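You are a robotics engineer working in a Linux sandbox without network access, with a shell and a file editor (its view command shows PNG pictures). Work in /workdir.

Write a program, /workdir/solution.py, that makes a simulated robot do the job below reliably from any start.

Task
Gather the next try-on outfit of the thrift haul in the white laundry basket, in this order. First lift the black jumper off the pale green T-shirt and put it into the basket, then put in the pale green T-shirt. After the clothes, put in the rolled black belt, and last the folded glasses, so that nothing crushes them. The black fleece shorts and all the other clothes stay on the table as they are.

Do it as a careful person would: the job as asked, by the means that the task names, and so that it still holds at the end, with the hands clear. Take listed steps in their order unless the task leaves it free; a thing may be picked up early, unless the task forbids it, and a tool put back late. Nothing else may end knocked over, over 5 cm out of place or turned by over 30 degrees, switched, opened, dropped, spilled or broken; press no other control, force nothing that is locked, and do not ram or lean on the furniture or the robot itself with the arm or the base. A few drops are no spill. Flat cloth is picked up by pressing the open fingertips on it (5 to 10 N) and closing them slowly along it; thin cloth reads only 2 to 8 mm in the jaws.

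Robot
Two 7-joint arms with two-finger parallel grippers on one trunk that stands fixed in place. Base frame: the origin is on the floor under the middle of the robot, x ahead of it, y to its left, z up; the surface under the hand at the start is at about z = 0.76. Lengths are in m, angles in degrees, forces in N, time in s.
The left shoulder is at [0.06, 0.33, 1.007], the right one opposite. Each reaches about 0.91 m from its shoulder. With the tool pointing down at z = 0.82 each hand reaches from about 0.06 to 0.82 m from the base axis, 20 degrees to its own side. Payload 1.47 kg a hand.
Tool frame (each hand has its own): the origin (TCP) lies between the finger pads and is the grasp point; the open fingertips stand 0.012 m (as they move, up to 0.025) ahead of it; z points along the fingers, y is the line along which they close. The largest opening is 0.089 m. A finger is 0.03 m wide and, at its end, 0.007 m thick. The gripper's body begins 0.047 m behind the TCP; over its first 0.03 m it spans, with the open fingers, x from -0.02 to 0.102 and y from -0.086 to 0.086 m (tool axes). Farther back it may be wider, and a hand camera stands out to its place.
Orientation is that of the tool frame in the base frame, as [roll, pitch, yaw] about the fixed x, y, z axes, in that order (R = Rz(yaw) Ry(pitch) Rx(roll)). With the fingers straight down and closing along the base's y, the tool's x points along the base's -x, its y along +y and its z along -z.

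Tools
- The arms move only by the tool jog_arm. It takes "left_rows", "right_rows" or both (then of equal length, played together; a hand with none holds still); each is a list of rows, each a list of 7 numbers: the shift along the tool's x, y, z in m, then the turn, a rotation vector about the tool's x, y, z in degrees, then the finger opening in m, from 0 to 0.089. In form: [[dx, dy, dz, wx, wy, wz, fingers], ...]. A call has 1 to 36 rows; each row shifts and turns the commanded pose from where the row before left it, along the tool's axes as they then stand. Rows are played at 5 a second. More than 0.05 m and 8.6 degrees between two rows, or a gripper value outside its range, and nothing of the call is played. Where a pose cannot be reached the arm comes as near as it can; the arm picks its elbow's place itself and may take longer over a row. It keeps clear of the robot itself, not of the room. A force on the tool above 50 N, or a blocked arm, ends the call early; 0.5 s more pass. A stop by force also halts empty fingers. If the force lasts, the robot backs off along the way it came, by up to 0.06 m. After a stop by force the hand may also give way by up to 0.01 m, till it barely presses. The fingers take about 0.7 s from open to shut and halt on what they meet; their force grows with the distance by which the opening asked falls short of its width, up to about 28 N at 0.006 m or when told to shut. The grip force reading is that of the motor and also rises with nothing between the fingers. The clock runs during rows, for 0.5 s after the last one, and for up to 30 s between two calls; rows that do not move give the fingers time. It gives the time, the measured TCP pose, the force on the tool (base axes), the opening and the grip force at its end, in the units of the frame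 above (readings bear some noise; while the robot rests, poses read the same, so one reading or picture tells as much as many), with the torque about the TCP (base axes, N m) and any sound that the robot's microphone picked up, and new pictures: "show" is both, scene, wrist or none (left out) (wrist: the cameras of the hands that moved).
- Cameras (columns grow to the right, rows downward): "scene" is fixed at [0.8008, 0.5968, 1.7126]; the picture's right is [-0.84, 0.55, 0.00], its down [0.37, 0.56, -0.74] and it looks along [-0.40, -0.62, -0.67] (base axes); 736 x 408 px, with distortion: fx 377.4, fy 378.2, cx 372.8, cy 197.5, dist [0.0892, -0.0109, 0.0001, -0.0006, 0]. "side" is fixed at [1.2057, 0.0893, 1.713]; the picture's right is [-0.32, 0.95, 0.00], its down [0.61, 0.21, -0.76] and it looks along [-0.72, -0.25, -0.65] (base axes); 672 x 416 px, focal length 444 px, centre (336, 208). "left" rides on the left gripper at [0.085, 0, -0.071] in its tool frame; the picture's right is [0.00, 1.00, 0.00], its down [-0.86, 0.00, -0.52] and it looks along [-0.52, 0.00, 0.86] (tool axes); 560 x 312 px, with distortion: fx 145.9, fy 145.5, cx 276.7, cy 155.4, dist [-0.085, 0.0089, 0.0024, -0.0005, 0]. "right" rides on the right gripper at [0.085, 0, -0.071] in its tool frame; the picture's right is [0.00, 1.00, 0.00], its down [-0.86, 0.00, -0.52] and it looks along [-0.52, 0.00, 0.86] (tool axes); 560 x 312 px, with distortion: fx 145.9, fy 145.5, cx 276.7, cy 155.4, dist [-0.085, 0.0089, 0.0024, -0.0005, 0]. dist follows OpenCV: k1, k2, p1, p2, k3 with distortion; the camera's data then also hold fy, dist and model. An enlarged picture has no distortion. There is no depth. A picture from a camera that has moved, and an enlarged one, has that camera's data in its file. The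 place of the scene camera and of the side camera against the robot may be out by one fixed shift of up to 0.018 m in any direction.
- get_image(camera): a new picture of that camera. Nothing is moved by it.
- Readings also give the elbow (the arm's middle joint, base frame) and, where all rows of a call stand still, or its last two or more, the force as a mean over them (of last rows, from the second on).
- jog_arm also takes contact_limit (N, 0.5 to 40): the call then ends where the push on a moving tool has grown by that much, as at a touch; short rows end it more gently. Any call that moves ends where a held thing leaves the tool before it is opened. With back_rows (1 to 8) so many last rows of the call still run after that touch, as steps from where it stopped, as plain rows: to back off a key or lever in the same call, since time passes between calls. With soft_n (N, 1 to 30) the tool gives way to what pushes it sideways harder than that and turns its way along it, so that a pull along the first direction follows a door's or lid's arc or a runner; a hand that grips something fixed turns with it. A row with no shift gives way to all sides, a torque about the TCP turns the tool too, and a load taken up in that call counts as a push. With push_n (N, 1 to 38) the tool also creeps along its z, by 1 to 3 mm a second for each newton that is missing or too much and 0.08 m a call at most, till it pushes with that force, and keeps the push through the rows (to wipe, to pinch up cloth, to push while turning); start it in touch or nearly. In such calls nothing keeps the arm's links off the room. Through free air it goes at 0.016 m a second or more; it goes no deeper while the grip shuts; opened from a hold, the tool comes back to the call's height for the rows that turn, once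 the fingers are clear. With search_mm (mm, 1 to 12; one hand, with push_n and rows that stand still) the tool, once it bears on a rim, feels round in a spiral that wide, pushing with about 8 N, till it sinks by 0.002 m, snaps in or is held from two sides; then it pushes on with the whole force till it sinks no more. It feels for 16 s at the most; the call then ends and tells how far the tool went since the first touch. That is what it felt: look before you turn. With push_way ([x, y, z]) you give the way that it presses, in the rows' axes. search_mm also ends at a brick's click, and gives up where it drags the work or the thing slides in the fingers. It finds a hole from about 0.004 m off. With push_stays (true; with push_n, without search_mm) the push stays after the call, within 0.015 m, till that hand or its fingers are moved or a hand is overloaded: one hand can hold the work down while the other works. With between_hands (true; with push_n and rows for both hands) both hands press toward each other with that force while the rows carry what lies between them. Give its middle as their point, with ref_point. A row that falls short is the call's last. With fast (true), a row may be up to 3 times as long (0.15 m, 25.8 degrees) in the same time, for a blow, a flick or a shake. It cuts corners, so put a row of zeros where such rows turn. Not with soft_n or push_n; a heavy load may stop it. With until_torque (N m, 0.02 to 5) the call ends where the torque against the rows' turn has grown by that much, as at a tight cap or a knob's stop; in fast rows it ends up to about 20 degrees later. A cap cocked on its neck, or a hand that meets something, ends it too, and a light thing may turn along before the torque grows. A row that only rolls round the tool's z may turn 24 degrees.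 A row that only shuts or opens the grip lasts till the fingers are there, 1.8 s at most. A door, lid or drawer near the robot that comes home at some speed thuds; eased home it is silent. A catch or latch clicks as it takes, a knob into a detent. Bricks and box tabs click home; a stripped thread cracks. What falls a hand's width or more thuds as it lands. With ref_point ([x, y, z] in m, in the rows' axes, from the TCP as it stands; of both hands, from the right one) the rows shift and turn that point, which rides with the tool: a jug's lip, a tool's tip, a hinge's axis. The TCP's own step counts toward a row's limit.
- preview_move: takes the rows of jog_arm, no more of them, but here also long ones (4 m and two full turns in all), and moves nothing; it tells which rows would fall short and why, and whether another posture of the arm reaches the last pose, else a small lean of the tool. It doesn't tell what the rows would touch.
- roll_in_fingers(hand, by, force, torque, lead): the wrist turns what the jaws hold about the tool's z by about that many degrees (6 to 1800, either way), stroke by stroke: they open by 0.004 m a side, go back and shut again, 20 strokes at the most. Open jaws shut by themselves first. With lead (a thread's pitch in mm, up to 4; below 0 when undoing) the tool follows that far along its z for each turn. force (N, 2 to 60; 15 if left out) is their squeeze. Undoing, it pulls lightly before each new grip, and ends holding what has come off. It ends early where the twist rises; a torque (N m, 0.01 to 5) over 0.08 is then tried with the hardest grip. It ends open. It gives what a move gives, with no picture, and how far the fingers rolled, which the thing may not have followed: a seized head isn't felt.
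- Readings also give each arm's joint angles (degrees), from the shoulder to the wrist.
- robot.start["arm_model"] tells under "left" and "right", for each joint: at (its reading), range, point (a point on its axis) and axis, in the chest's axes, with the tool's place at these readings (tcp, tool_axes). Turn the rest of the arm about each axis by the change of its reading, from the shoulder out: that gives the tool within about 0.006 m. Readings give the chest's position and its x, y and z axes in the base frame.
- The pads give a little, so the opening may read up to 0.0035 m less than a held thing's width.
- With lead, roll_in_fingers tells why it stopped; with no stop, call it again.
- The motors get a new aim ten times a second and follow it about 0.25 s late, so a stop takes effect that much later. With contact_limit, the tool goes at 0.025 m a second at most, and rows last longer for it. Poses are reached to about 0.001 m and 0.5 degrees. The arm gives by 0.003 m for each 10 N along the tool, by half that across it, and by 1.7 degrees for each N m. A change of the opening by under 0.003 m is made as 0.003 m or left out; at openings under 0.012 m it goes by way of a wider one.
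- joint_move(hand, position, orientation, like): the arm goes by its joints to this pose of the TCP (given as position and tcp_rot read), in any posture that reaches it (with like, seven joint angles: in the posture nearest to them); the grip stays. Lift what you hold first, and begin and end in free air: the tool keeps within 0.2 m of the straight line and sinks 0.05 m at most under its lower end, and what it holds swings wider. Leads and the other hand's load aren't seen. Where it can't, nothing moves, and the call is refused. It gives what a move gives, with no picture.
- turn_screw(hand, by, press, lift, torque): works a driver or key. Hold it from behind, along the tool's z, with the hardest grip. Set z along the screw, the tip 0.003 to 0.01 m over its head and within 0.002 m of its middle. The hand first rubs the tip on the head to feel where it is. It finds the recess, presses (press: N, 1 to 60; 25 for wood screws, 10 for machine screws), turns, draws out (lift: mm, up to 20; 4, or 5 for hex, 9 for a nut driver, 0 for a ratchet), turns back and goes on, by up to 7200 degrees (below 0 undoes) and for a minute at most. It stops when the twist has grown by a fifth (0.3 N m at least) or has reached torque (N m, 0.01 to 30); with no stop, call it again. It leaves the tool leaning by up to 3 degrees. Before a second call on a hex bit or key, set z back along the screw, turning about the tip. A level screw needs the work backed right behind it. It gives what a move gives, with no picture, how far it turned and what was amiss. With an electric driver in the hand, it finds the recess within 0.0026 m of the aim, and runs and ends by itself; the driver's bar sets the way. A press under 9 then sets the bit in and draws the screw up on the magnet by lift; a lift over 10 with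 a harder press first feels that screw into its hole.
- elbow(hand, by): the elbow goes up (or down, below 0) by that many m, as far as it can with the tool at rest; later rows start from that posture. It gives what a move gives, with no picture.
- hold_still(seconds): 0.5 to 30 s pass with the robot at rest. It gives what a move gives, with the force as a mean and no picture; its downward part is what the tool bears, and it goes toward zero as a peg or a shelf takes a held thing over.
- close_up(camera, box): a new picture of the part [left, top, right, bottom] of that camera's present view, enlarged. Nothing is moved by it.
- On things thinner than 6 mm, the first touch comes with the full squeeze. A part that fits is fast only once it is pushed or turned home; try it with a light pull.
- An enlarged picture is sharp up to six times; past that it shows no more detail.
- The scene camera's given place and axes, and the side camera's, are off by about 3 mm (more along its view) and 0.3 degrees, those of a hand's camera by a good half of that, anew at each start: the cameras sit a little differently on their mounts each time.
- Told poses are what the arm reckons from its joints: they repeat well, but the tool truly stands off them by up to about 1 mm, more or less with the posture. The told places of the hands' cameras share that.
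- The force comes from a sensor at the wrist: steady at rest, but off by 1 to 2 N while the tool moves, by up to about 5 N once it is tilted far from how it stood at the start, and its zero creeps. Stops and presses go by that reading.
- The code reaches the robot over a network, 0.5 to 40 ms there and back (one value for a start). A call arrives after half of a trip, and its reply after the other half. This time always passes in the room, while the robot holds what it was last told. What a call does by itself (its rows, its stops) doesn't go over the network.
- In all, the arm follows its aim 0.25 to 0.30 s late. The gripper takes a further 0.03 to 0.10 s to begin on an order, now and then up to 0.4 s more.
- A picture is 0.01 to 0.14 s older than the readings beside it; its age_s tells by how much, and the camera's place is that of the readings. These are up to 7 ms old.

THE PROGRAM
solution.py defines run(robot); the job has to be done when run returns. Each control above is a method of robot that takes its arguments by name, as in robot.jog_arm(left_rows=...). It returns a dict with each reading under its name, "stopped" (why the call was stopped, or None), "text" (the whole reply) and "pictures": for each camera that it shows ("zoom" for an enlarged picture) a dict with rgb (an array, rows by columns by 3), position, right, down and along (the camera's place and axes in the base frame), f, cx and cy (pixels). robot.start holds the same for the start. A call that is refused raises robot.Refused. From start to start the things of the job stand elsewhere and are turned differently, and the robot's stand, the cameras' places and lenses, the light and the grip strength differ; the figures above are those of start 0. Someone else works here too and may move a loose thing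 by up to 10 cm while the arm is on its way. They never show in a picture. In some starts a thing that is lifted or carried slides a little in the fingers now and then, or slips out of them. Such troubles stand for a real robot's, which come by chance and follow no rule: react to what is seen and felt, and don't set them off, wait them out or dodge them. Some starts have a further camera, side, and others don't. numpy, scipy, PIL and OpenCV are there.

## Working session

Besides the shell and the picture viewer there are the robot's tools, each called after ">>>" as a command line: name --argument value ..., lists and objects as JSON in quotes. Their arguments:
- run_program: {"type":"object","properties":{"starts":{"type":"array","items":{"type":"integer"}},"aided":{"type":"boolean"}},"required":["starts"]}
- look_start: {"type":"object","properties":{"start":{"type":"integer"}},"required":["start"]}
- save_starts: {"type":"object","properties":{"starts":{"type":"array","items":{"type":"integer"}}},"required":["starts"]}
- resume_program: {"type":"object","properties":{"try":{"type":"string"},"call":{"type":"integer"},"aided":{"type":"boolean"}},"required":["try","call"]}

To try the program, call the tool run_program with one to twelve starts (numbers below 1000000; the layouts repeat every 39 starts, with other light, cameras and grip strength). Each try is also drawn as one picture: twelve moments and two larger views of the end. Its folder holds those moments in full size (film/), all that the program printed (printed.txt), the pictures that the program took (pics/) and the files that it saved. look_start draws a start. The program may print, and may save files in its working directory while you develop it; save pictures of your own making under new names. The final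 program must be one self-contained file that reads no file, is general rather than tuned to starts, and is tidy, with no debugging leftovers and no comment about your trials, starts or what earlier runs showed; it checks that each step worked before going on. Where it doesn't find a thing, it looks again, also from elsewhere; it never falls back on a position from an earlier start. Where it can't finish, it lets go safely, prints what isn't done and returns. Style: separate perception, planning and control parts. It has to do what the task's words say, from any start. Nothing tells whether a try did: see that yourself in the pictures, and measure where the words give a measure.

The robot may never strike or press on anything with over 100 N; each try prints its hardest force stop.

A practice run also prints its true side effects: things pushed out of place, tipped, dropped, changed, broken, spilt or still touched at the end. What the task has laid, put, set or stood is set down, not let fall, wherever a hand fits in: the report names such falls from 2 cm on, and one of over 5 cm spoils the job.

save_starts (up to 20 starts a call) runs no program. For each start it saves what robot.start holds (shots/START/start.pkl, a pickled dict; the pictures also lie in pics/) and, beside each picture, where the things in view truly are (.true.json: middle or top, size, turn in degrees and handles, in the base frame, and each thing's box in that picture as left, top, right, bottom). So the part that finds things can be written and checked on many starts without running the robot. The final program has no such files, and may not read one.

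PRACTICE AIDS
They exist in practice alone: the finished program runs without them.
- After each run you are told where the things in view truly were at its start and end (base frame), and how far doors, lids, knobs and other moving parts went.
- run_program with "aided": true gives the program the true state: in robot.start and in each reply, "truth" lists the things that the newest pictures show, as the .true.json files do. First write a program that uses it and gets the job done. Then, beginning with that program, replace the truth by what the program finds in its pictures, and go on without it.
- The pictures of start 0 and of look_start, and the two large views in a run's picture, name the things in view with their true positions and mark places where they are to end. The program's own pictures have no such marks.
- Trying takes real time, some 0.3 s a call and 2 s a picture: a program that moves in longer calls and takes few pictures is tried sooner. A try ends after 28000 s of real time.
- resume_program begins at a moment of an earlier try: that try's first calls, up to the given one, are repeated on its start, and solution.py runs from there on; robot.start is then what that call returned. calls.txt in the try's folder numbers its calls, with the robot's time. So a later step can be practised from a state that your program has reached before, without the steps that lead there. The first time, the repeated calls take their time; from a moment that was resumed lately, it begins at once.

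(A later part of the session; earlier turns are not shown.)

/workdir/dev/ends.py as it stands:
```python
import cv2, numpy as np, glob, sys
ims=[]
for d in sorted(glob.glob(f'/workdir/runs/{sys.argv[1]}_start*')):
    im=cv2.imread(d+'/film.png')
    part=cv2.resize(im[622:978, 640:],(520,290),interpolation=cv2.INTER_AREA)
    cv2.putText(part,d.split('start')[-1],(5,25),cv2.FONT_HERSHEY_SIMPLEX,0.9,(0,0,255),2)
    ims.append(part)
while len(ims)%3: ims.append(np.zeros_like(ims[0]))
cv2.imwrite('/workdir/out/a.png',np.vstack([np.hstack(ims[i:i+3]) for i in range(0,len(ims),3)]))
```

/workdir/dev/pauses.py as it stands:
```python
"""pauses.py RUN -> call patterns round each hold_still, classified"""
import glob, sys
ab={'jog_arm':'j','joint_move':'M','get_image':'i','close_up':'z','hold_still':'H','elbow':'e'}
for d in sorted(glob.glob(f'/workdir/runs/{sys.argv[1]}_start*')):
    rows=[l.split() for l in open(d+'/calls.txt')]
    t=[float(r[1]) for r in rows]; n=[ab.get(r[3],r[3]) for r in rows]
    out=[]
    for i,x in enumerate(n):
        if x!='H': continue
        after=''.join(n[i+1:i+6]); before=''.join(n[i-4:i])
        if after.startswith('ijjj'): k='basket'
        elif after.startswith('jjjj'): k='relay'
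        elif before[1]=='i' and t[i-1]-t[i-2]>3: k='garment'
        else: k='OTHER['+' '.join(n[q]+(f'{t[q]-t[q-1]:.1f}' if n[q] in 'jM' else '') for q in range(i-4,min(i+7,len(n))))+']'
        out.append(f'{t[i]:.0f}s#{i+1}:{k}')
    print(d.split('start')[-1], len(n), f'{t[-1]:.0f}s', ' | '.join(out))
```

View /workdir/out/a.png

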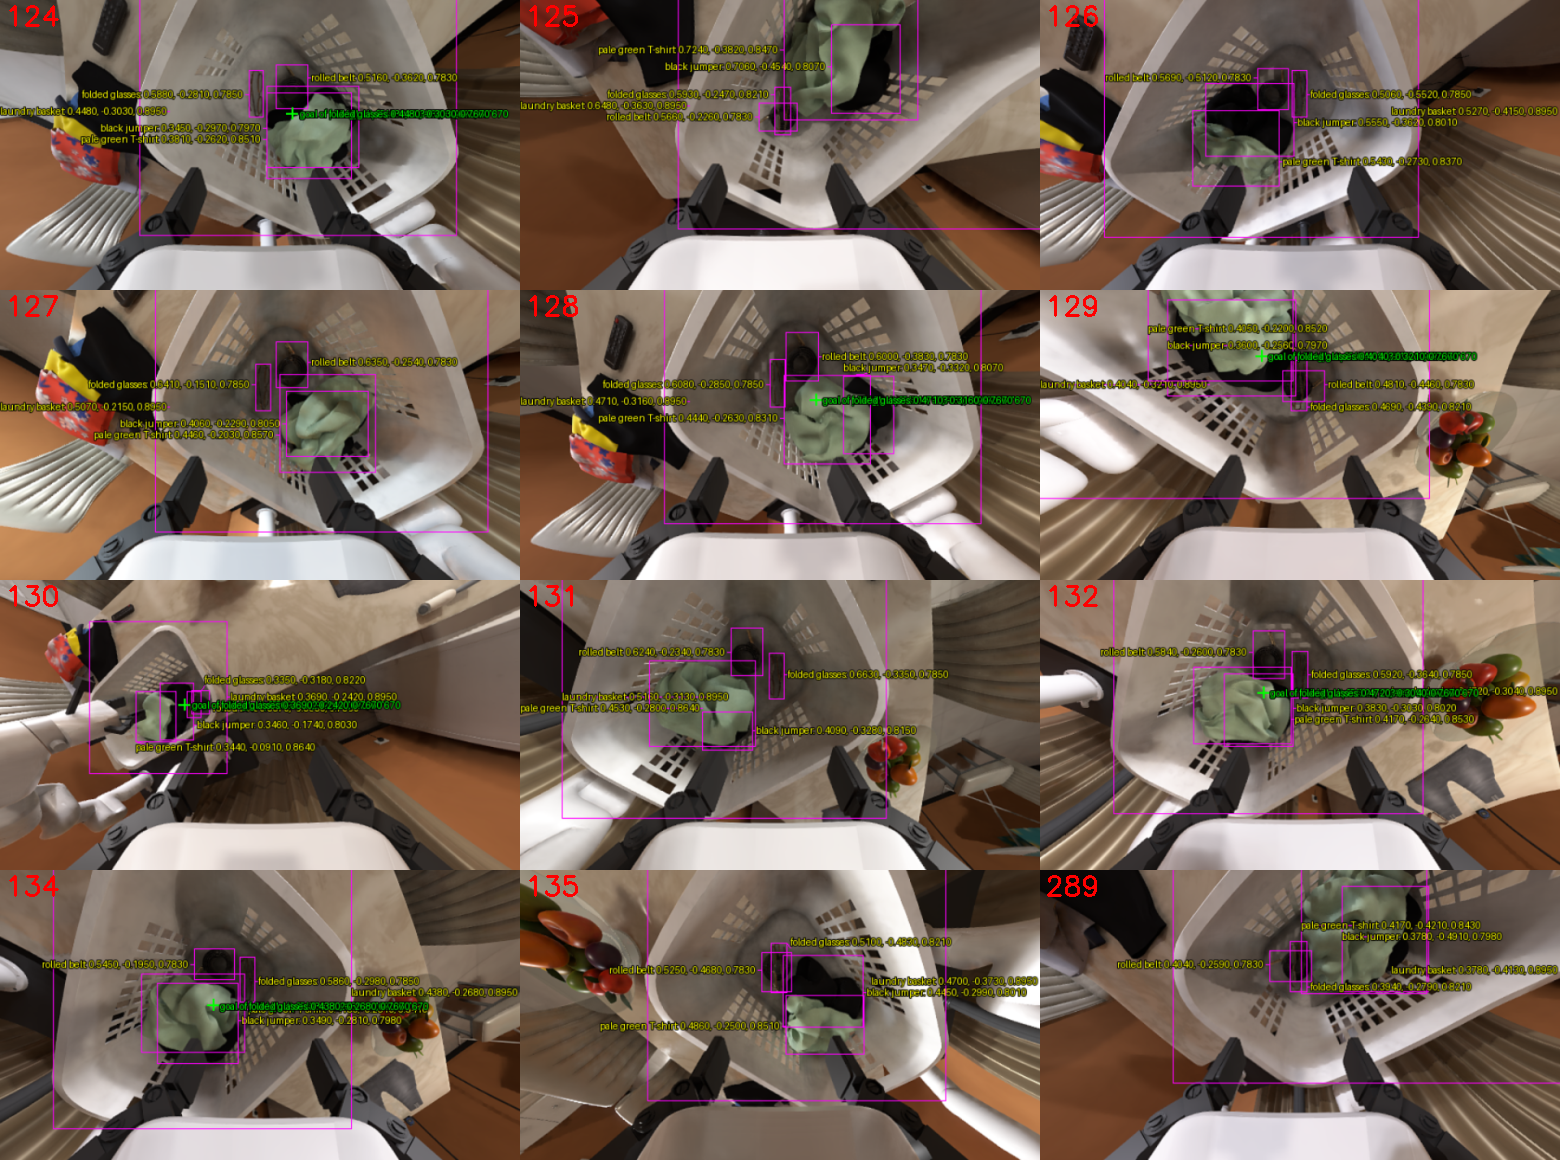

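>>> run_program --starts '[136,137,138,139,140,141,142,143,144,145,146,147]'

```text
start 136: the program ran to its end; ended at 230 s after 133 calls; force stops 0; side effects: none; picture: runs/029_start136/film.png
truly, at the start (base frame, m): black jumper middle [0.607, 0.172, 0.787], its own corners (two of the hem, then the upper outer ends) [[0.62, 0.233, 0.787], [0.601, 0.248, 0.788], [0.425, 0.265, 0.775], [0.817, 0.245, 0.767]], the middle of its top edge [0.626, 0.279, 0.789], 37% lying open; laundry basket middle [0.452, -0.394, 0.895], turned -78.0 degrees; pale green T-shirt middle [0.559, 0.23, 0.769], its own corners (two of the hem, then the upper outer ends) [[0.712, 0.168, 0.762], [0.716, 0.172, 0.763], [0.658, 0.163, 0.764], [0.655, 0.16, 0.766]], the middle of its top edge [0.675, 0.372, 0.781], 33% lying open; rolled belt middle [0.288, 0.017, 0.779], turned -28.0 degrees; folded glasses middle [0.25, 0.389, 0.781], turned 44.0 degrees
truly, at the end (base frame, m): black jumper middle [0.437, -0.329, 0.798], its own corners (two of the hem, then the upper outer ends) [[0.494, -0.285, 0.777], [0.477, -0.257, 0.773], [0.386, -0.182, 0.772], [0.501, -0.31, 0.793]], the middle of its top edge [0.507, -0.25, 0.771], 25% lying open; laundry basket middle [0.452, -0.394, 0.895], turned -78.0 degrees; pale green T-shirt middle [0.439, -0.324, 0.863], its own corners (two of the hem, then the upper outer ends) [[0.424, -0.278, 0.831], [0.445, -0.36, 0.849], [0.558, -0.364, 0.901], [0.348, -0.336, 0.884]], the middle of its top edge [0.492, -0.35, 0.889], 24% lying open; rolled belt middle [0.524, -0.53, 0.783], turned -24.0 degrees; folded glasses middle [0.512, -0.528, 0.821], turned -124.0 degrees
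All four things are in the basket.

start 137: the program ran to its end; ended at 240 s after 131 calls; force stops 0; side effects: none; picture: runs/029_start137/film.png
truly, at the start (base frame, m): black jumper middle [0.607, 0.172, 0.787], its own corners (two of the hem, then the upper outer ends) [[0.62, 0.233, 0.787], [0.601, 0.248, 0.788], [0.425, 0.265, 0.775], [0.817, 0.246, 0.767]], the middle of its top edge [0.626, 0.279, 0.789], 37% lying open; laundry basket middle [0.45, -0.281, 0.895], turned -7.0 degrees; pale green T-shirt middle [0.559, 0.23, 0.769], its own corners (two of the hem, then the upper outer ends) [[0.712, 0.168, 0.762], [0.716, 0.173, 0.763], [0.658, 0.163, 0.764], [0.655, 0.161, 0.766]], the middle of its top edge [0.675, 0.372, 0.781], 33% lying open; rolled belt middle [0.258, 0.123, 0.779], turned 33.0 degrees; folded glasses middle [0.309, 0.281, 0.781], turned 67.0 degrees
truly, at the end (base frame, m): black jumper middle [0.372, -0.269, 0.797], its own corners (two of the hem, then the upper outer ends) [[0.443, -0.221, 0.769], [0.418, -0.204, 0.773], [0.357, -0.152, 0.774], [0.449, -0.288, 0.778]], the middle of its top edge [0.453, -0.176, 0.769], 23% lying open; laundry basket middle [0.45, -0.281, 0.895], turned -7.0 degrees; pale green T-shirt middle [0.415, -0.242, 0.858], its own corners (two of the hem, then the upper outer ends) [[0.331, -0.178, 0.844], [0.387, -0.303, 0.85], [0.479, -0.245, 0.826], [0.395, -0.252, 0.87]], the middle of its top edge [0.477, -0.333, 0.856], 21% lying open; rolled belt middle [0.579, -0.234, 0.783], turned 30.0 degrees; folded glasses middle [0.58, -0.334, 0.785], turned 39.0 degrees
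All four things are in the basket.

start 138: the program ran to its end; ended at 239 s after 144 calls; force stops 0; side effects: none; picture: runs/029_start138/film.png
truly, at the start (base frame, m): black jumper middle [0.607, 0.222, 0.787], its own corners (two of the hem, then the upper outer ends) [[0.62, 0.283, 0.787], [0.601, 0.298, 0.788], [0.425, 0.315, 0.775], [0.817, 0.295, 0.767]], the middle of its top edge [0.626, 0.329, 0.789], 37% lying open; laundry basket middle [0.388, -0.265, 0.895], turned 92.0 degrees; pale green T-shirt middle [0.559, 0.28, 0.769], its own corners (two of the hem, then the upper outer ends) [[0.712, 0.218, 0.762], [0.716, 0.222, 0.763], [0.658, 0.213, 0.764], [0.655, 0.21, 0.766]], the middle of its top edge [0.675, 0.422, 0.781], 33% lying open; rolled belt middle [0.247, 0.323, 0.779], turned 177.0 degrees; folded glasses middle [0.312, 0.456, 0.781], turned 119.0 degrees
truly, at the end (base frame, m): black jumper middle [0.366, -0.171, 0.8], its own corners (two of the hem, then the upper outer ends) [[0.357, -0.274, 0.767], [0.415, -0.172, 0.809], [0.424, -0.078, 0.766], [0.482, -0.27, 0.766]], the middle of its top edge [0.467, -0.16, 0.774], 22% lying open; laundry basket middle [0.388, -0.265, 0.895], turned 92.0 degrees; pale green T-shirt middle [0.357, -0.121, 0.888], its own corners (two of the hem, then the upper outer ends) [[0.388, -0.138, 0.856], [0.345, -0.164, 0.851], [0.356, -0.19, 0.882], [0.34, -0.225, 0.896]], the middle of its top edge [0.459, -0.22, 0.838], 20% lying open; rolled belt middle [0.363, -0.344, 0.783], turned 151.0 degrees; folded glasses middle [0.352, -0.349, 0.821], turned 135.0 degrees
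All four things are in the basket.

start 139: the program ran to its end; ended at 385 s after 259 calls; force stops 0; side effects: none; picture: runs/029_start139/film.png
truly, at the start (base frame, m): black jumper middle [0.657, 0.172, 0.787], its own corners (two of the hem, then the upper outer ends) [[0.67, 0.233, 0.787], [0.651, 0.248, 0.788], [0.475, 0.265, 0.775], [0.867, 0.245, 0.767]], the middle of its top edge [0.676, 0.279, 0.789], 37% lying open; laundry basket middle [0.425, -0.425, 0.895], turned -99.0 degrees; pale green T-shirt middle [0.609, 0.23, 0.769], its own corners (two of the hem, then the upper outer ends) [[0.762, 0.168, 0.762], [0.766, 0.172, 0.763], [0.708, 0.163, 0.764], [0.705, 0.16, 0.766]], the middle of its top edge [0.725, 0.372, 0.781], 33% lying open; rolled belt middle [0.395, -0.019, 0.779], turned -88.0 degrees; folded glasses middle [0.468, 0.428, 0.781], turned 10.0 degrees
truly, at the end (base frame, m): black jumper middle [0.398, -0.339, 0.806], its own corners (two of the hem, then the upper outer ends) [[0.483, -0.321, 0.81], [0.456, -0.305, 0.801], [0.443, -0.195, 0.802], [0.465, -0.434, 0.766]], the middle of its top edge [0.493, -0.303, 0.793], 20% lying open; laundry basket middle [0.425, -0.425, 0.895], turned -99.0 degrees; pale green T-shirt middle [0.489, -0.302, 0.829], its own corners (two of the hem, then the upper outer ends) [[0.477, -0.306, 0.837], [0.449, -0.221, 0.766], [0.488, -0.407, 0.852], [0.443, -0.337, 0.858]], the middle of its top edge [0.542, -0.403, 0.85], 22% lying open; rolled belt middle [0.483, -0.481, 0.794], turned -55.0 degrees; folded glasses middle [0.426, -0.56, 0.785], turned -53.0 degrees
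All four things are in the basket.

start 140: the program ran to its end; ended at 253 s after 147 calls; force stops 0; side effects: none; picture: runs/029_start140/film.png
truly, at the start (base frame, m): black jumper middle [0.607, 0.122, 0.787], its own corners (two of the hem, then the upper outer ends) [[0.62, 0.183, 0.787], [0.601, 0.198, 0.788], [0.425, 0.215, 0.775], [0.817, 0.195, 0.767]], the middle of its top edge [0.626, 0.229, 0.789], 37% lying open; laundry basket middle [0.39, -0.412, 0.895], turned -97.0 degrees; pale green T-shirt middle [0.559, 0.18, 0.769], its own corners (two of the hem, then the upper outer ends) [[0.712, 0.118, 0.762], [0.716, 0.122, 0.763], [0.658, 0.113, 0.764], [0.655, 0.11, 0.766]], the middle of its top edge [0.675, 0.322, 0.781], 33% lying open; rolled belt middle [0.298, 0.06, 0.779], turned 13.0 degrees; folded glasses middle [0.285, 0.223, 0.781], turned 84.0 degrees
truly, at the end (base frame, m): black jumper middle [0.388, -0.342, 0.807], its own corners (two of the hem, then the upper outer ends) [[0.453, -0.312, 0.804], [0.429, -0.283, 0.779], [0.367, -0.198, 0.783], [0.465, -0.315, 0.79]], the middle of its top edge [0.458, -0.29, 0.782], 20% lying open; laundry basket middle [0.39, -0.412, 0.895], turned -97.0 degrees; pale green T-shirt middle [0.435, -0.288, 0.85], its own corners (two of the hem, then the upper outer ends) [[0.351, -0.303, 0.852], [0.459, -0.263, 0.766], [0.357, -0.372, 0.892], [0.364, -0.326, 0.879]], the middle of its top edge [0.461, -0.377, 0.892], 21% lying open; rolled belt middle [0.407, -0.548, 0.783], turned -54.0 degrees; folded glasses middle [0.394, -0.525, 0.821], turned -31.0 degrees
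All four things are in the basket.

start 141: the program ran to its end; ended at 244 s after 143 calls; force stops 0; side effects: none; picture: runs/029_start141/film.png
truly, at the start (base frame, m): black jumper middle [0.607, 0.222, 0.787], its own corners (two of the hem, then the upper outer ends) [[0.62, 0.283, 0.787], [0.601, 0.298, 0.788], [0.425, 0.315, 0.775], [0.817, 0.295, 0.767]], the middle of its top edge [0.626, 0.329, 0.789], 37% lying open; laundry basket middle [0.395, -0.414, 0.895], turned 84.0 degrees; pale green T-shirt middle [0.559, 0.28, 0.769], its own corners (two of the hem, then the upper outer ends) [[0.712, 0.218, 0.762], [0.716, 0.222, 0.763], [0.658, 0.213, 0.764], [0.655, 0.21, 0.766]], the middle of its top edge [0.675, 0.422, 0.781], 33% lying open; rolled belt middle [0.371, 0.01, 0.779], turned -76.0 degrees; folded glasses middle [0.325, 0.366, 0.781], turned -104.0 degrees
truly, at the end (base frame, m): black jumper middle [0.394, -0.359, 0.799], its own corners (two of the hem, then the upper outer ends) [[0.455, -0.312, 0.778], [0.42, -0.284, 0.768], [0.325, -0.202, 0.793], [0.47, -0.354, 0.797]], the middle of its top edge [0.457, -0.248, 0.767], 24% lying open; laundry basket middle [0.395, -0.414, 0.895], turned 84.0 degrees; pale green T-shirt middle [0.404, -0.3, 0.859], its own corners (two of the hem, then the upper outer ends) [[0.374, -0.304, 0.827], [0.385, -0.337, 0.847], [0.483, -0.27, 0.823], [0.363, -0.328, 0.903]], the middle of its top edge [0.484, -0.336, 0.857], 17% lying open; rolled belt middle [0.363, -0.557, 0.783], turned -154.0 degrees; folded glasses middle [0.411, -0.557, 0.821], turned 155.0 degrees
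All four things are in the basket.

start 142: the program ran to its end; ended at 290 s after 161 calls; force stops 0; side effects: none; picture: runs/029_start142/film.png
truly, at the start (base frame, m): black jumper middle [0.607, 0.172, 0.787], its own corners (two of the hem, then the upper outer ends) [[0.62, 0.233, 0.787], [0.601, 0.248, 0.788], [0.425, 0.265, 0.775], [0.817, 0.246, 0.767]], the middle of its top edge [0.626, 0.279, 0.789], 37% lying open; laundry basket middle [0.523, -0.283, 0.895], turned -175.0 degrees; pale green T-shirt middle [0.559, 0.23, 0.769], its own corners (two of the hem, then the upper outer ends) [[0.712, 0.168, 0.762], [0.716, 0.173, 0.763], [0.658, 0.163, 0.764], [0.655, 0.161, 0.766]], the middle of its top edge [0.675, 0.372, 0.781], 33% lying open; rolled belt middle [0.245, 0.185, 0.779], turned 1.0 degrees; folded glasses middle [0.241, 0.345, 0.781], turned -86.0 degrees
truly, at the end (base frame, m): black jumper middle [0.433, -0.295, 0.804], its own corners (two of the hem, then the upper outer ends) [[0.484, -0.259, 0.811], [0.463, -0.258, 0.8], [0.408, -0.163, 0.787], [0.565, -0.312, 0.766]], the middle of its top edge [0.487, -0.251, 0.773], 21% lying open; laundry basket middle [0.523, -0.283, 0.895], turned -175.0 degrees; pale green T-shirt middle [0.496, -0.249, 0.834], its own corners (two of the hem, then the upper outer ends) [[0.391, -0.249, 0.859], [0.451, -0.231, 0.766], [0.535, -0.414, 0.819], [0.382, -0.317, 0.861]], the middle of its top edge [0.516, -0.38, 0.88], 25% lying open; rolled belt middle [0.628, -0.318, 0.783], turned -142.0 degrees; folded glasses middle [0.658, -0.223, 0.789], turned 130.0 degrees
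All four things are in the basket.

start 143: the program ran to its end; ended at 232 s after 135 calls; force stops 0; side effects: none; picture: runs/029_start143/film.png
truly, at the start (base frame, m): black jumper middle [0.757, 0.022, 0.787], its own corners (two of the hem, then the upper outer ends) [[0.77, 0.083, 0.787], [0.751, 0.098, 0.788], [0.575, 0.115, 0.775], [0.967, 0.095, 0.767]], the middle of its top edge [0.776, 0.129, 0.789], 37% lying open; laundry basket middle [0.632, -0.579, 0.895], turned -98.0 degrees; pale green T-shirt middle [0.709, 0.08, 0.769], its own corners (two of the hem, then the upper outer ends) [[0.862, 0.018, 0.762], [0.866, 0.022, 0.763], [0.808, 0.013, 0.764], [0.805, 0.01, 0.766]], the middle of its top edge [0.825, 0.222, 0.781], 33% lying open; rolled belt middle [0.418, -0.054, 0.779], turned -4.0 degrees; folded glasses middle [0.412, 0.174, 0.781], turned 44.0 degrees
truly, at the end (base frame, m): black jumper middle [0.605, -0.679, 0.801], its own corners (two of the hem, then the upper outer ends) [[0.627, -0.767, 0.767], [0.607, -0.598, 0.782], [0.54, -0.537, 0.766], [0.686, -0.651, 0.774]], the middle of its top edge [0.66, -0.567, 0.78], 21% lying open; laundry basket middle [0.632, -0.579, 0.895], turned -98.0 degrees; pale green T-shirt middle [0.64, -0.627, 0.857], its own corners (two of the hem, then the upper outer ends) [[0.54, -0.629, 0.839], [0.625, -0.578, 0.828], [0.671, -0.67, 0.853], [0.592, -0.714, 0.868]], the middle of its top edge [0.739, -0.763, 0.885], 25% lying open; rolled belt middle [0.674, -0.467, 0.783], turned -71.0 degrees; folded glasses middle [0.675, -0.451, 0.821], turned -51.0 degrees
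All four things are in the basket.

start 144: the program ran to its end; ended at 392 s after 237 calls; force stops 0; side effects: none; picture: runs/029_start144/film.png
truly, at the start (base frame, m): black jumper middle [0.657, 0.122, 0.787], its own corners (two of the hem, then the upper outer ends) [[0.67, 0.183, 0.787], [0.651, 0.198, 0.788], [0.475, 0.215, 0.775], [0.867, 0.196, 0.767]], the middle of its top edge [0.676, 0.229, 0.789], 37% lying open; laundry basket middle [0.455, -0.355, 0.895], turned 97.0 degrees; pale green T-shirt middle [0.609, 0.18, 0.769], its own corners (two of the hem, then the upper outer ends) [[0.762, 0.118, 0.762], [0.766, 0.123, 0.763], [0.708, 0.113, 0.764], [0.705, 0.111, 0.766]], the middle of its top edge [0.725, 0.322, 0.781], 33% lying open; rolled belt middle [0.322, 0.039, 0.779], turned 156.0 degrees; folded glasses middle [0.321, 0.346, 0.781], turned -54.0 degrees
truly, at the end (base frame, m): black jumper middle [0.447, -0.28, 0.802], its own corners (two of the hem, then the upper outer ends) [[0.482, -0.25, 0.794], [0.497, -0.239, 0.784], [0.462, -0.171, 0.766], [0.576, -0.309, 0.766]], the middle of its top edge [0.529, -0.227, 0.768], 23% lying open; laundry basket middle [0.455, -0.355, 0.895], turned 97.0 degrees; pale green T-shirt middle [0.49, -0.247, 0.856], its own corners (two of the hem, then the upper outer ends) [[0.408, -0.231, 0.841], [0.497, -0.214, 0.794], [0.486, -0.382, 0.845], [0.384, -0.281, 0.873]], the middle of its top edge [0.484, -0.364, 0.871], 24% lying open; rolled belt middle [0.434, -0.493, 0.797], turned -62.0 degrees; folded glasses middle [0.517, -0.48, 0.79], turned -29.0 degrees
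All four things are in the basket.

start 145: the program ran to its end; ended at 237 s after 137 calls; force stops 0; side effects: none; picture: runs/029_start145/film.png
truly, at the start (base frame, m): black jumper middle [0.707, -0.028, 0.787], its own corners (two of the hem, then the upper outer ends) [[0.72, 0.033, 0.787], [0.701, 0.049, 0.788], [0.525, 0.065, 0.775], [0.917, 0.046, 0.767]], the middle of its top edge [0.726, 0.079, 0.789], 37% lying open; laundry basket middle [0.526, -0.666, 0.895], turned 95.0 degrees; pale green T-shirt middle [0.659, 0.031, 0.769], its own corners (two of the hem, then the upper outer ends) [[0.812, -0.032, 0.762], [0.816, -0.027, 0.763], [0.759, -0.037, 0.764], [0.755, -0.039, 0.766]], the middle of its top edge [0.775, 0.172, 0.781], 33% lying open; rolled belt middle [0.363, -0.159, 0.779], turned 161.0 degrees; folded glasses middle [0.384, 0.274, 0.781], turned -6.0 degrees
truly, at the end (base frame, m): black jumper middle [0.509, -0.588, 0.801], its own corners (two of the hem, then the upper outer ends) [[0.51, -0.683, 0.77], [0.581, -0.535, 0.78], [0.453, -0.458, 0.79], [0.653, -0.623, 0.766]], the middle of its top edge [0.563, -0.488, 0.796], 24% lying open; laundry basket middle [0.526, -0.666, 0.895], turned 95.0 degrees; pale green T-shirt middle [0.531, -0.533, 0.866], its own corners (two of the hem, then the upper outer ends) [[0.453, -0.478, 0.838], [0.569, -0.544, 0.836], [0.572, -0.628, 0.882], [0.492, -0.6, 0.872]], the middle of its top edge [0.615, -0.605, 0.857], 23% lying open; rolled belt middle [0.585, -0.773, 0.783], turned 38.0 degrees; folded glasses middle [0.575, -0.787, 0.821], turned -142.0 degrees
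All four things are in the basket.

start 146: the program ran to its end; ended at 274 s after 156 calls; force stops 0; side effects: none; picture: runs/029_start146/film.png
truly, at the start (base frame, m): black jumper middle [0.657, 0.222, 0.787], its own corners (two of the hem, then the upper outer ends) [[0.67, 0.283, 0.787], [0.651, 0.298, 0.788], [0.475, 0.315, 0.775], [0.867, 0.295, 0.767]], the middle of its top edge [0.676, 0.329, 0.789], 37% lying open; laundry basket middle [0.48, -0.302, 0.895], turned 176.0 degrees; pale green T-shirt middle [0.609, 0.28, 0.769], its own corners (two of the hem, then the upper outer ends) [[0.762, 0.218, 0.762], [0.766, 0.222, 0.763], [0.708, 0.213, 0.764], [0.705, 0.21, 0.766]], the middle of its top edge [0.725, 0.422, 0.781], 33% lying open; rolled belt middle [0.364, 0.151, 0.779], turned 87.0 degrees; folded glasses middle [0.278, 0.441, 0.781], turned 90.0 degrees
truly, at the end (base frame, m): black jumper middle [0.383, -0.31, 0.801], its own corners (two of the hem, then the upper outer ends) [[0.438, -0.284, 0.785], [0.419, -0.277, 0.79], [0.379, -0.171, 0.782], [0.516, -0.33, 0.766]], the middle of its top edge [0.444, -0.273, 0.775], 22% lying open; laundry basket middle [0.48, -0.302, 0.895], turned 176.0 degrees; pale green T-shirt middle [0.451, -0.273, 0.847], its own corners (two of the hem, then the upper outer ends) [[0.371, -0.27, 0.85], [0.424, -0.217, 0.766], [0.42, -0.314, 0.85], [0.365, -0.284, 0.865]], the middle of its top edge [0.446, -0.342, 0.866], 21% lying open; rolled belt middle [0.6, -0.364, 0.783], turned -42.0 degrees; folded glasses middle [0.621, -0.265, 0.785], turned 127.0 degrees
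All four things are in the basket.

start 147: the program ran to its end; ended at 471 s after 302 calls; force stops 0; side effects: none; picture: runs/029_start147/film.png
truly, at the start (base frame, m): black jumper middle [0.607, 0.172, 0.787], its own corners (two of the hem, then the upper outer ends) [[0.62, 0.233, 0.787], [0.601, 0.248, 0.788], [0.425, 0.265, 0.775], [0.817, 0.245, 0.767]], the middle of its top edge [0.626, 0.279, 0.789], 37% lying open; laundry basket middle [0.401, -0.346, 0.895], turned 85.0 degrees; pale green T-shirt middle [0.559, 0.23, 0.769], its own corners (two of the hem, then the upper outer ends) [[0.712, 0.168, 0.762], [0.716, 0.172, 0.763], [0.658, 0.163, 0.764], [0.655, 0.16, 0.766]], the middle of its top edge [0.675, 0.372, 0.781], 33% lying open; rolled belt middle [0.259, 0.202, 0.779], turned 72.0 degrees; folded glasses middle [0.302, 0.423, 0.781], turned -27.0 degrees
truly, at the end (base frame, m): black jumper middle [0.408, -0.259, 0.797], its own corners (two of the hem, then the upper outer ends) [[0.465, -0.216, 0.791], [0.448, -0.202, 0.784], [0.414, -0.135, 0.78], [0.543, -0.268, 0.77]], the middle of its top edge [0.479, -0.196, 0.77], 23% lying open; laundry basket middle [0.401, -0.346, 0.895], turned 85.0 degrees; pale green T-shirt middle [0.443, -0.234, 0.85], its own corners (two of the hem, then the upper outer ends) [[0.408, -0.233, 0.83], [0.468, -0.182, 0.773], [0.387, -0.332, 0.867], [0.372, -0.258, 0.852]], the middle of its top edge [0.497, -0.345, 0.909], 24% lying open; rolled belt middle [0.3, -0.4, 0.784], turned -108.0 degrees; folded glasses middle [0.413, -0.461, 0.785], turned -23.0 degrees
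All four things are in the basket.
```

```bash
cd /workdir && python dev/pauses.py 029 && python dev/ends.py 029
```

```text
136 133 230s 52s#30:garment | 105s#57:garment | 167s#96:basket | 223s#128:basket
137 131 240s 55s#29:garment | 107s#55:garment | 174s#94:basket | 231s#126:basket
138 144 239s 53s#29:garment | 102s#55:garment | 169s#95:basket | 232s#139:basket
139 259 385s 52s#30:garment | 104s#57:garment | 161s#104:OTHER[j0.9 j2.2 j1.6 j1.6 H j1.7 j2.3 M3.5 i i z] | 199s#129:relay | 257s#162:basket | 286s#185:OTHER[j0.9 j2.3 j1.6 j1.7 H j1.8 j2.1 M1.4 i i z] | 329s#224:relay | 377s#254:basket
140 147 253s 54s#30:garment | 109s#56:garment | 172s#95:basket | 246s#142:basket
141 143 244s 105s#54:garment | 183s#106:basket | 236s#138:basket
142 161 290s 51s#29:garment | 103s#55:garment | 157s#88:OTHER[j3.0 j1.7 j1.8 j4.0 H j1.8 j3.0 M3.6 M2.7 j1.6 i] | 218s#121:basket | 282s#156:basket
143 135 232s 50s#27:garment | 106s#56:garment | 168s#95:basket | 224s#130:basket
144 237 392s 52s#30:garment | 106s#57:garment | 178s#106:OTHER[j1.1 j2.2 j1.1 j1.6 H j1.7 j2.2 M2.8 M2.5 j1.5 i] | 221s#133:OTHER[j1.7 j1.5 j1.5 j2.4 H j1.7 M3.0 M1.9 j0.8 i i] | 268s#158:basket | 302s#182:OTHER[j1.1 j2.3 j1.5 j1.8 H j1.7 j2.3 M2.6 M2.1 i i] | 336s#203:relay | 384s#232:basket
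145 137 238s 52s#29:garment | 112s#58:garment | 173s#97:basket | 230s#132:basket
146 156 274s 55s#30:garment | 110s#57:garment | 177s#97:basket | 217s#122:relay | 267s#151:basket
147 302 471s 53s#29:garment | 107s#55:garment | 155s#89:OTHER[j1.1 j1.6 j2.1 j2.7 H j1.8 M2.0 M2.8 i i z] | 187s#111:OTHER[j2.2 j1.1 j1.6 j2.3 H j1.8 j2.1 M2.3 i i z] | 223s#136:OTHER[j1.7 j1.5 j1.5 j1.5 H j1.7 j1.7 M2.0 M1.9 j0.8 i] | 257s#161:relay | 297s#189:OTHER[j1.3 j1.5 j1.8 j1.5 H j1.7 j1.7 M2.0 M1.8 j1.5 i] | 330s#214:OTHER[j1.3 j1.5 j1.1 j1.5 H j1.7 j1.4 M2.2 j0.8 i i] | 377s#244:basket | 412s#268:relay | 463s#297:basket
```

View /workdir/out/a.png

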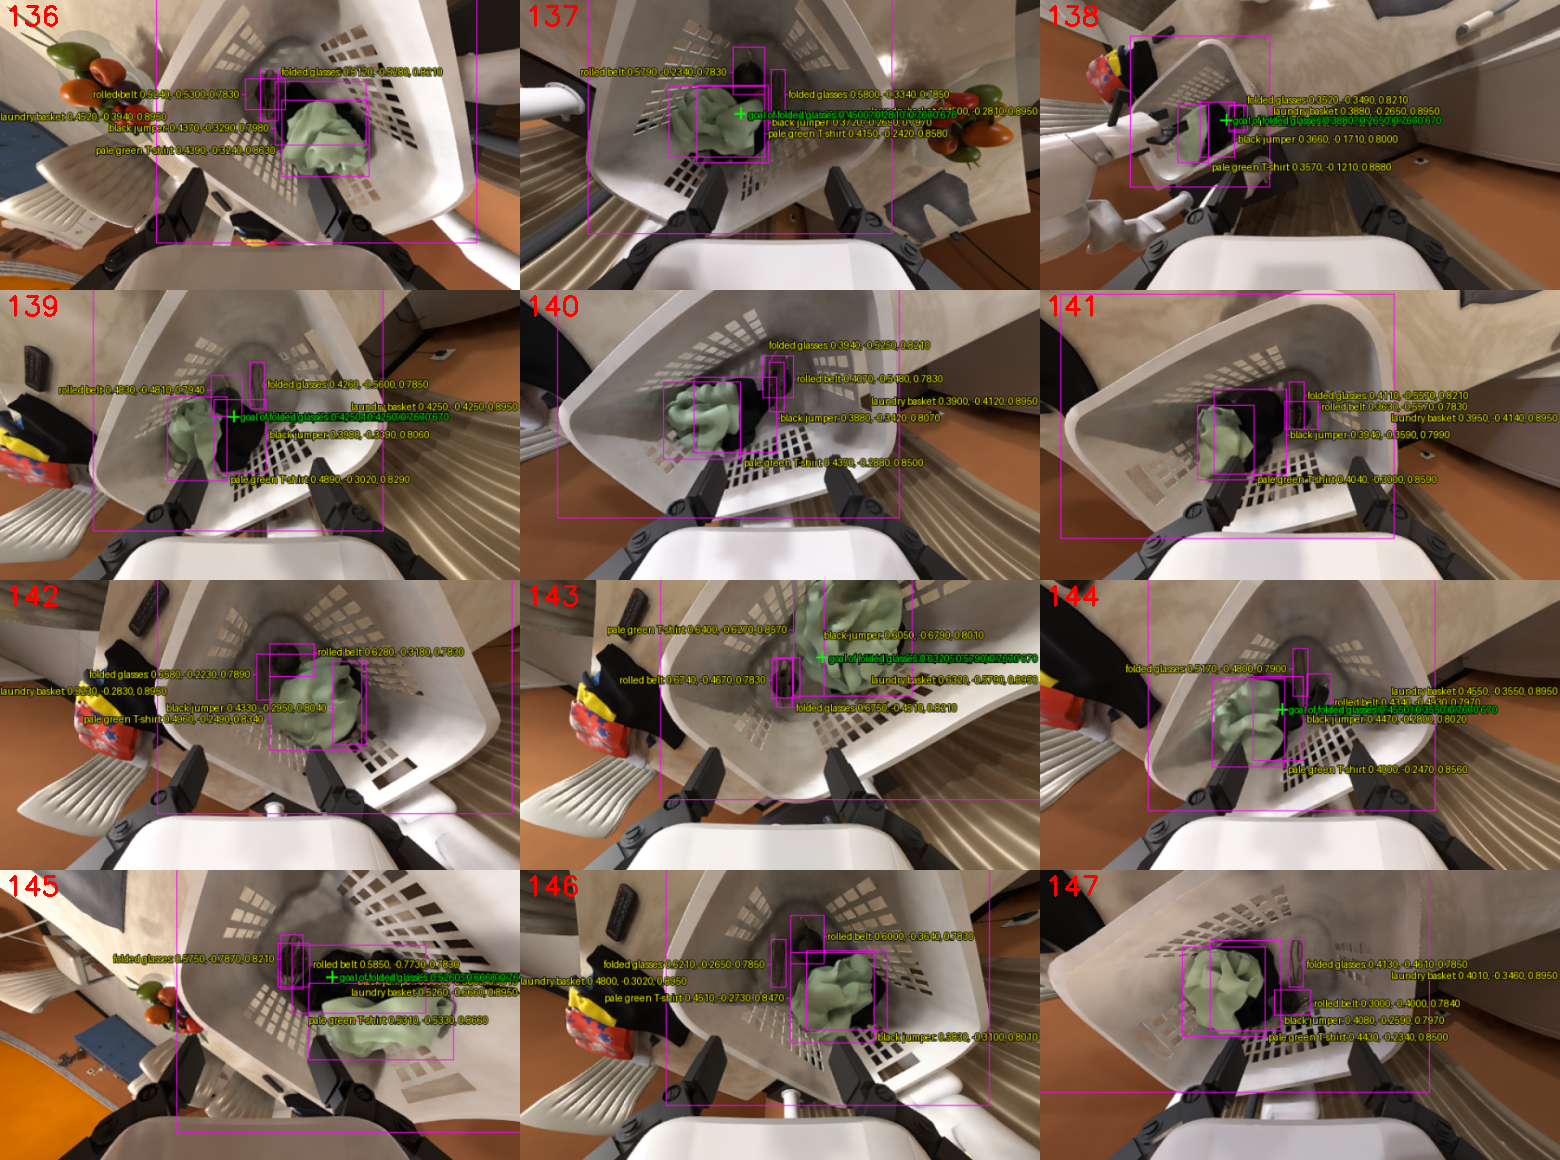

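```bash
cd /workdir && md5sum solution.py runs/029_start147/solution.py runs/027_start112/solution.py; grep -nE "open\(|pickle|json|imwrite|truth|\bos\.|import " solution.py; grep -nE "print\(" solution.py; grep -niE "start [0-9]|trial|debug|todo|earlier run|layout" solution.py; awk 'length>120' solution.py | wc -l; python -m py_compile solution.py && echo ok; ls runs/029_start142/pics | grep png | sed -n 24,48p | tr '\n' ' '
```

```text
628afa9ca89a29eec101054891cc42ea  solution.py
628afa9ca89a29eec101054891cc42ea  runs/029_start147/solution.py
628afa9ca89a29eec101054891cc42ea  runs/027_start112/solution.py
6:import itertools
7:from dataclasses import astuple, dataclass, replace
9:import cv2
10:import numpy as np
11:from scipy import ndimage, optimize
12:from scipy.spatial.transform import Rotation
1624:            print(f"Had to stop: {error!r}")
1685:                print(f"The {hand} hand could not be taken clear: {trouble}")
1986:    print("Not in the basket: " + ", ".join(left_out) + "." if left_out else "All four things are in the basket.")
0
ok
082_scene.png 083_right.png 086_scene.png 087_left.png 088_zoom.png 089_zoom.png 094_right.png 095_zoom.png 097_right.png 116_scene.png 117_left.png 118_zoom.png 119_zoom.png 125_right.png 126_zoom.png 128_right.png 142_scene.png 148_scene.png 157_scene.png 158_left.png 159_zoom.png 160_zoom.png 166_right.png 167_zoom.png 169_right.png 
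```

View /workdir/runs/029_start142/film.png

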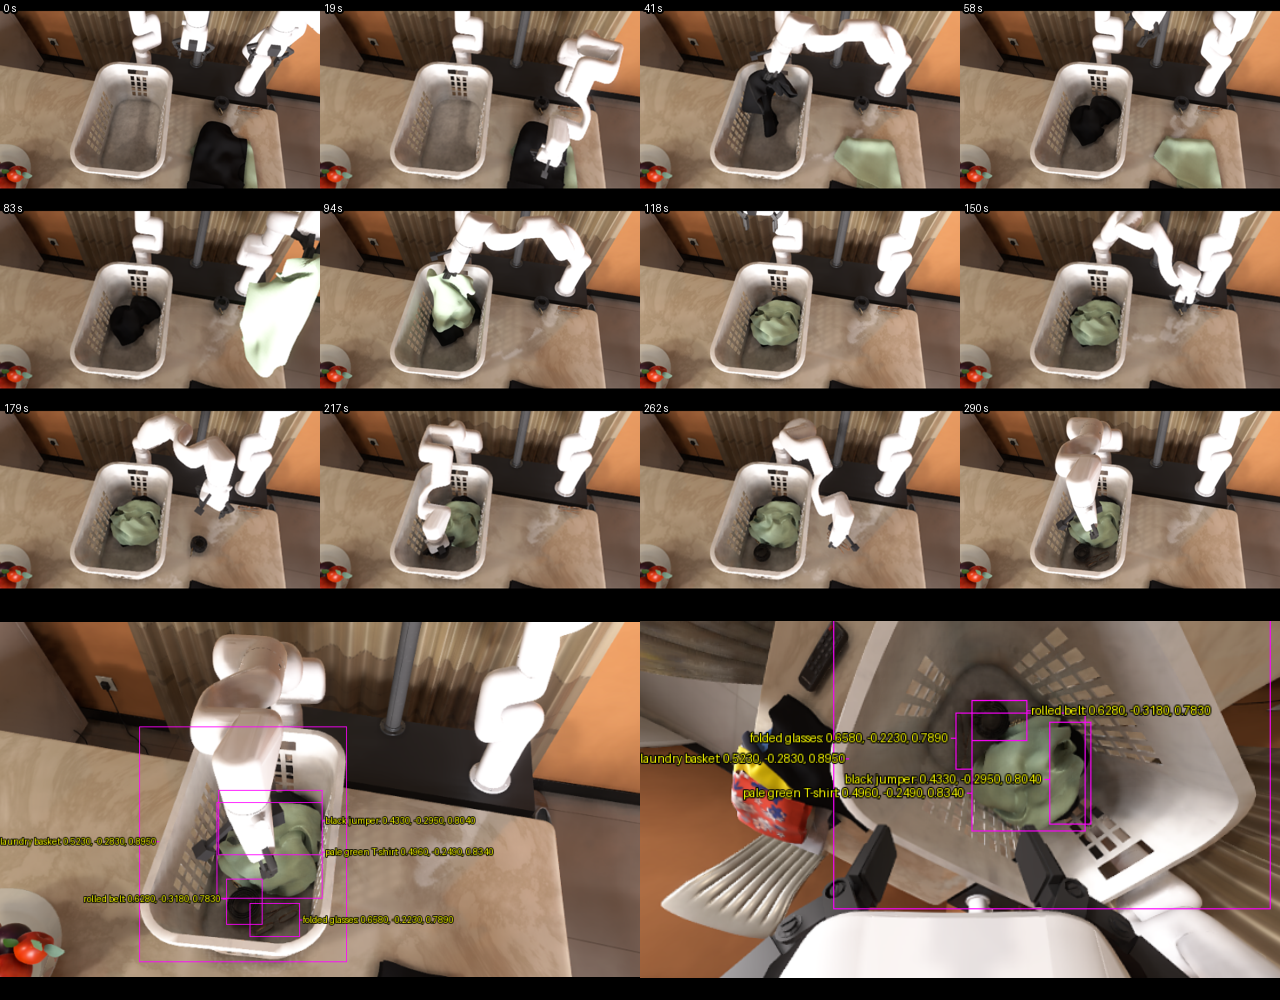

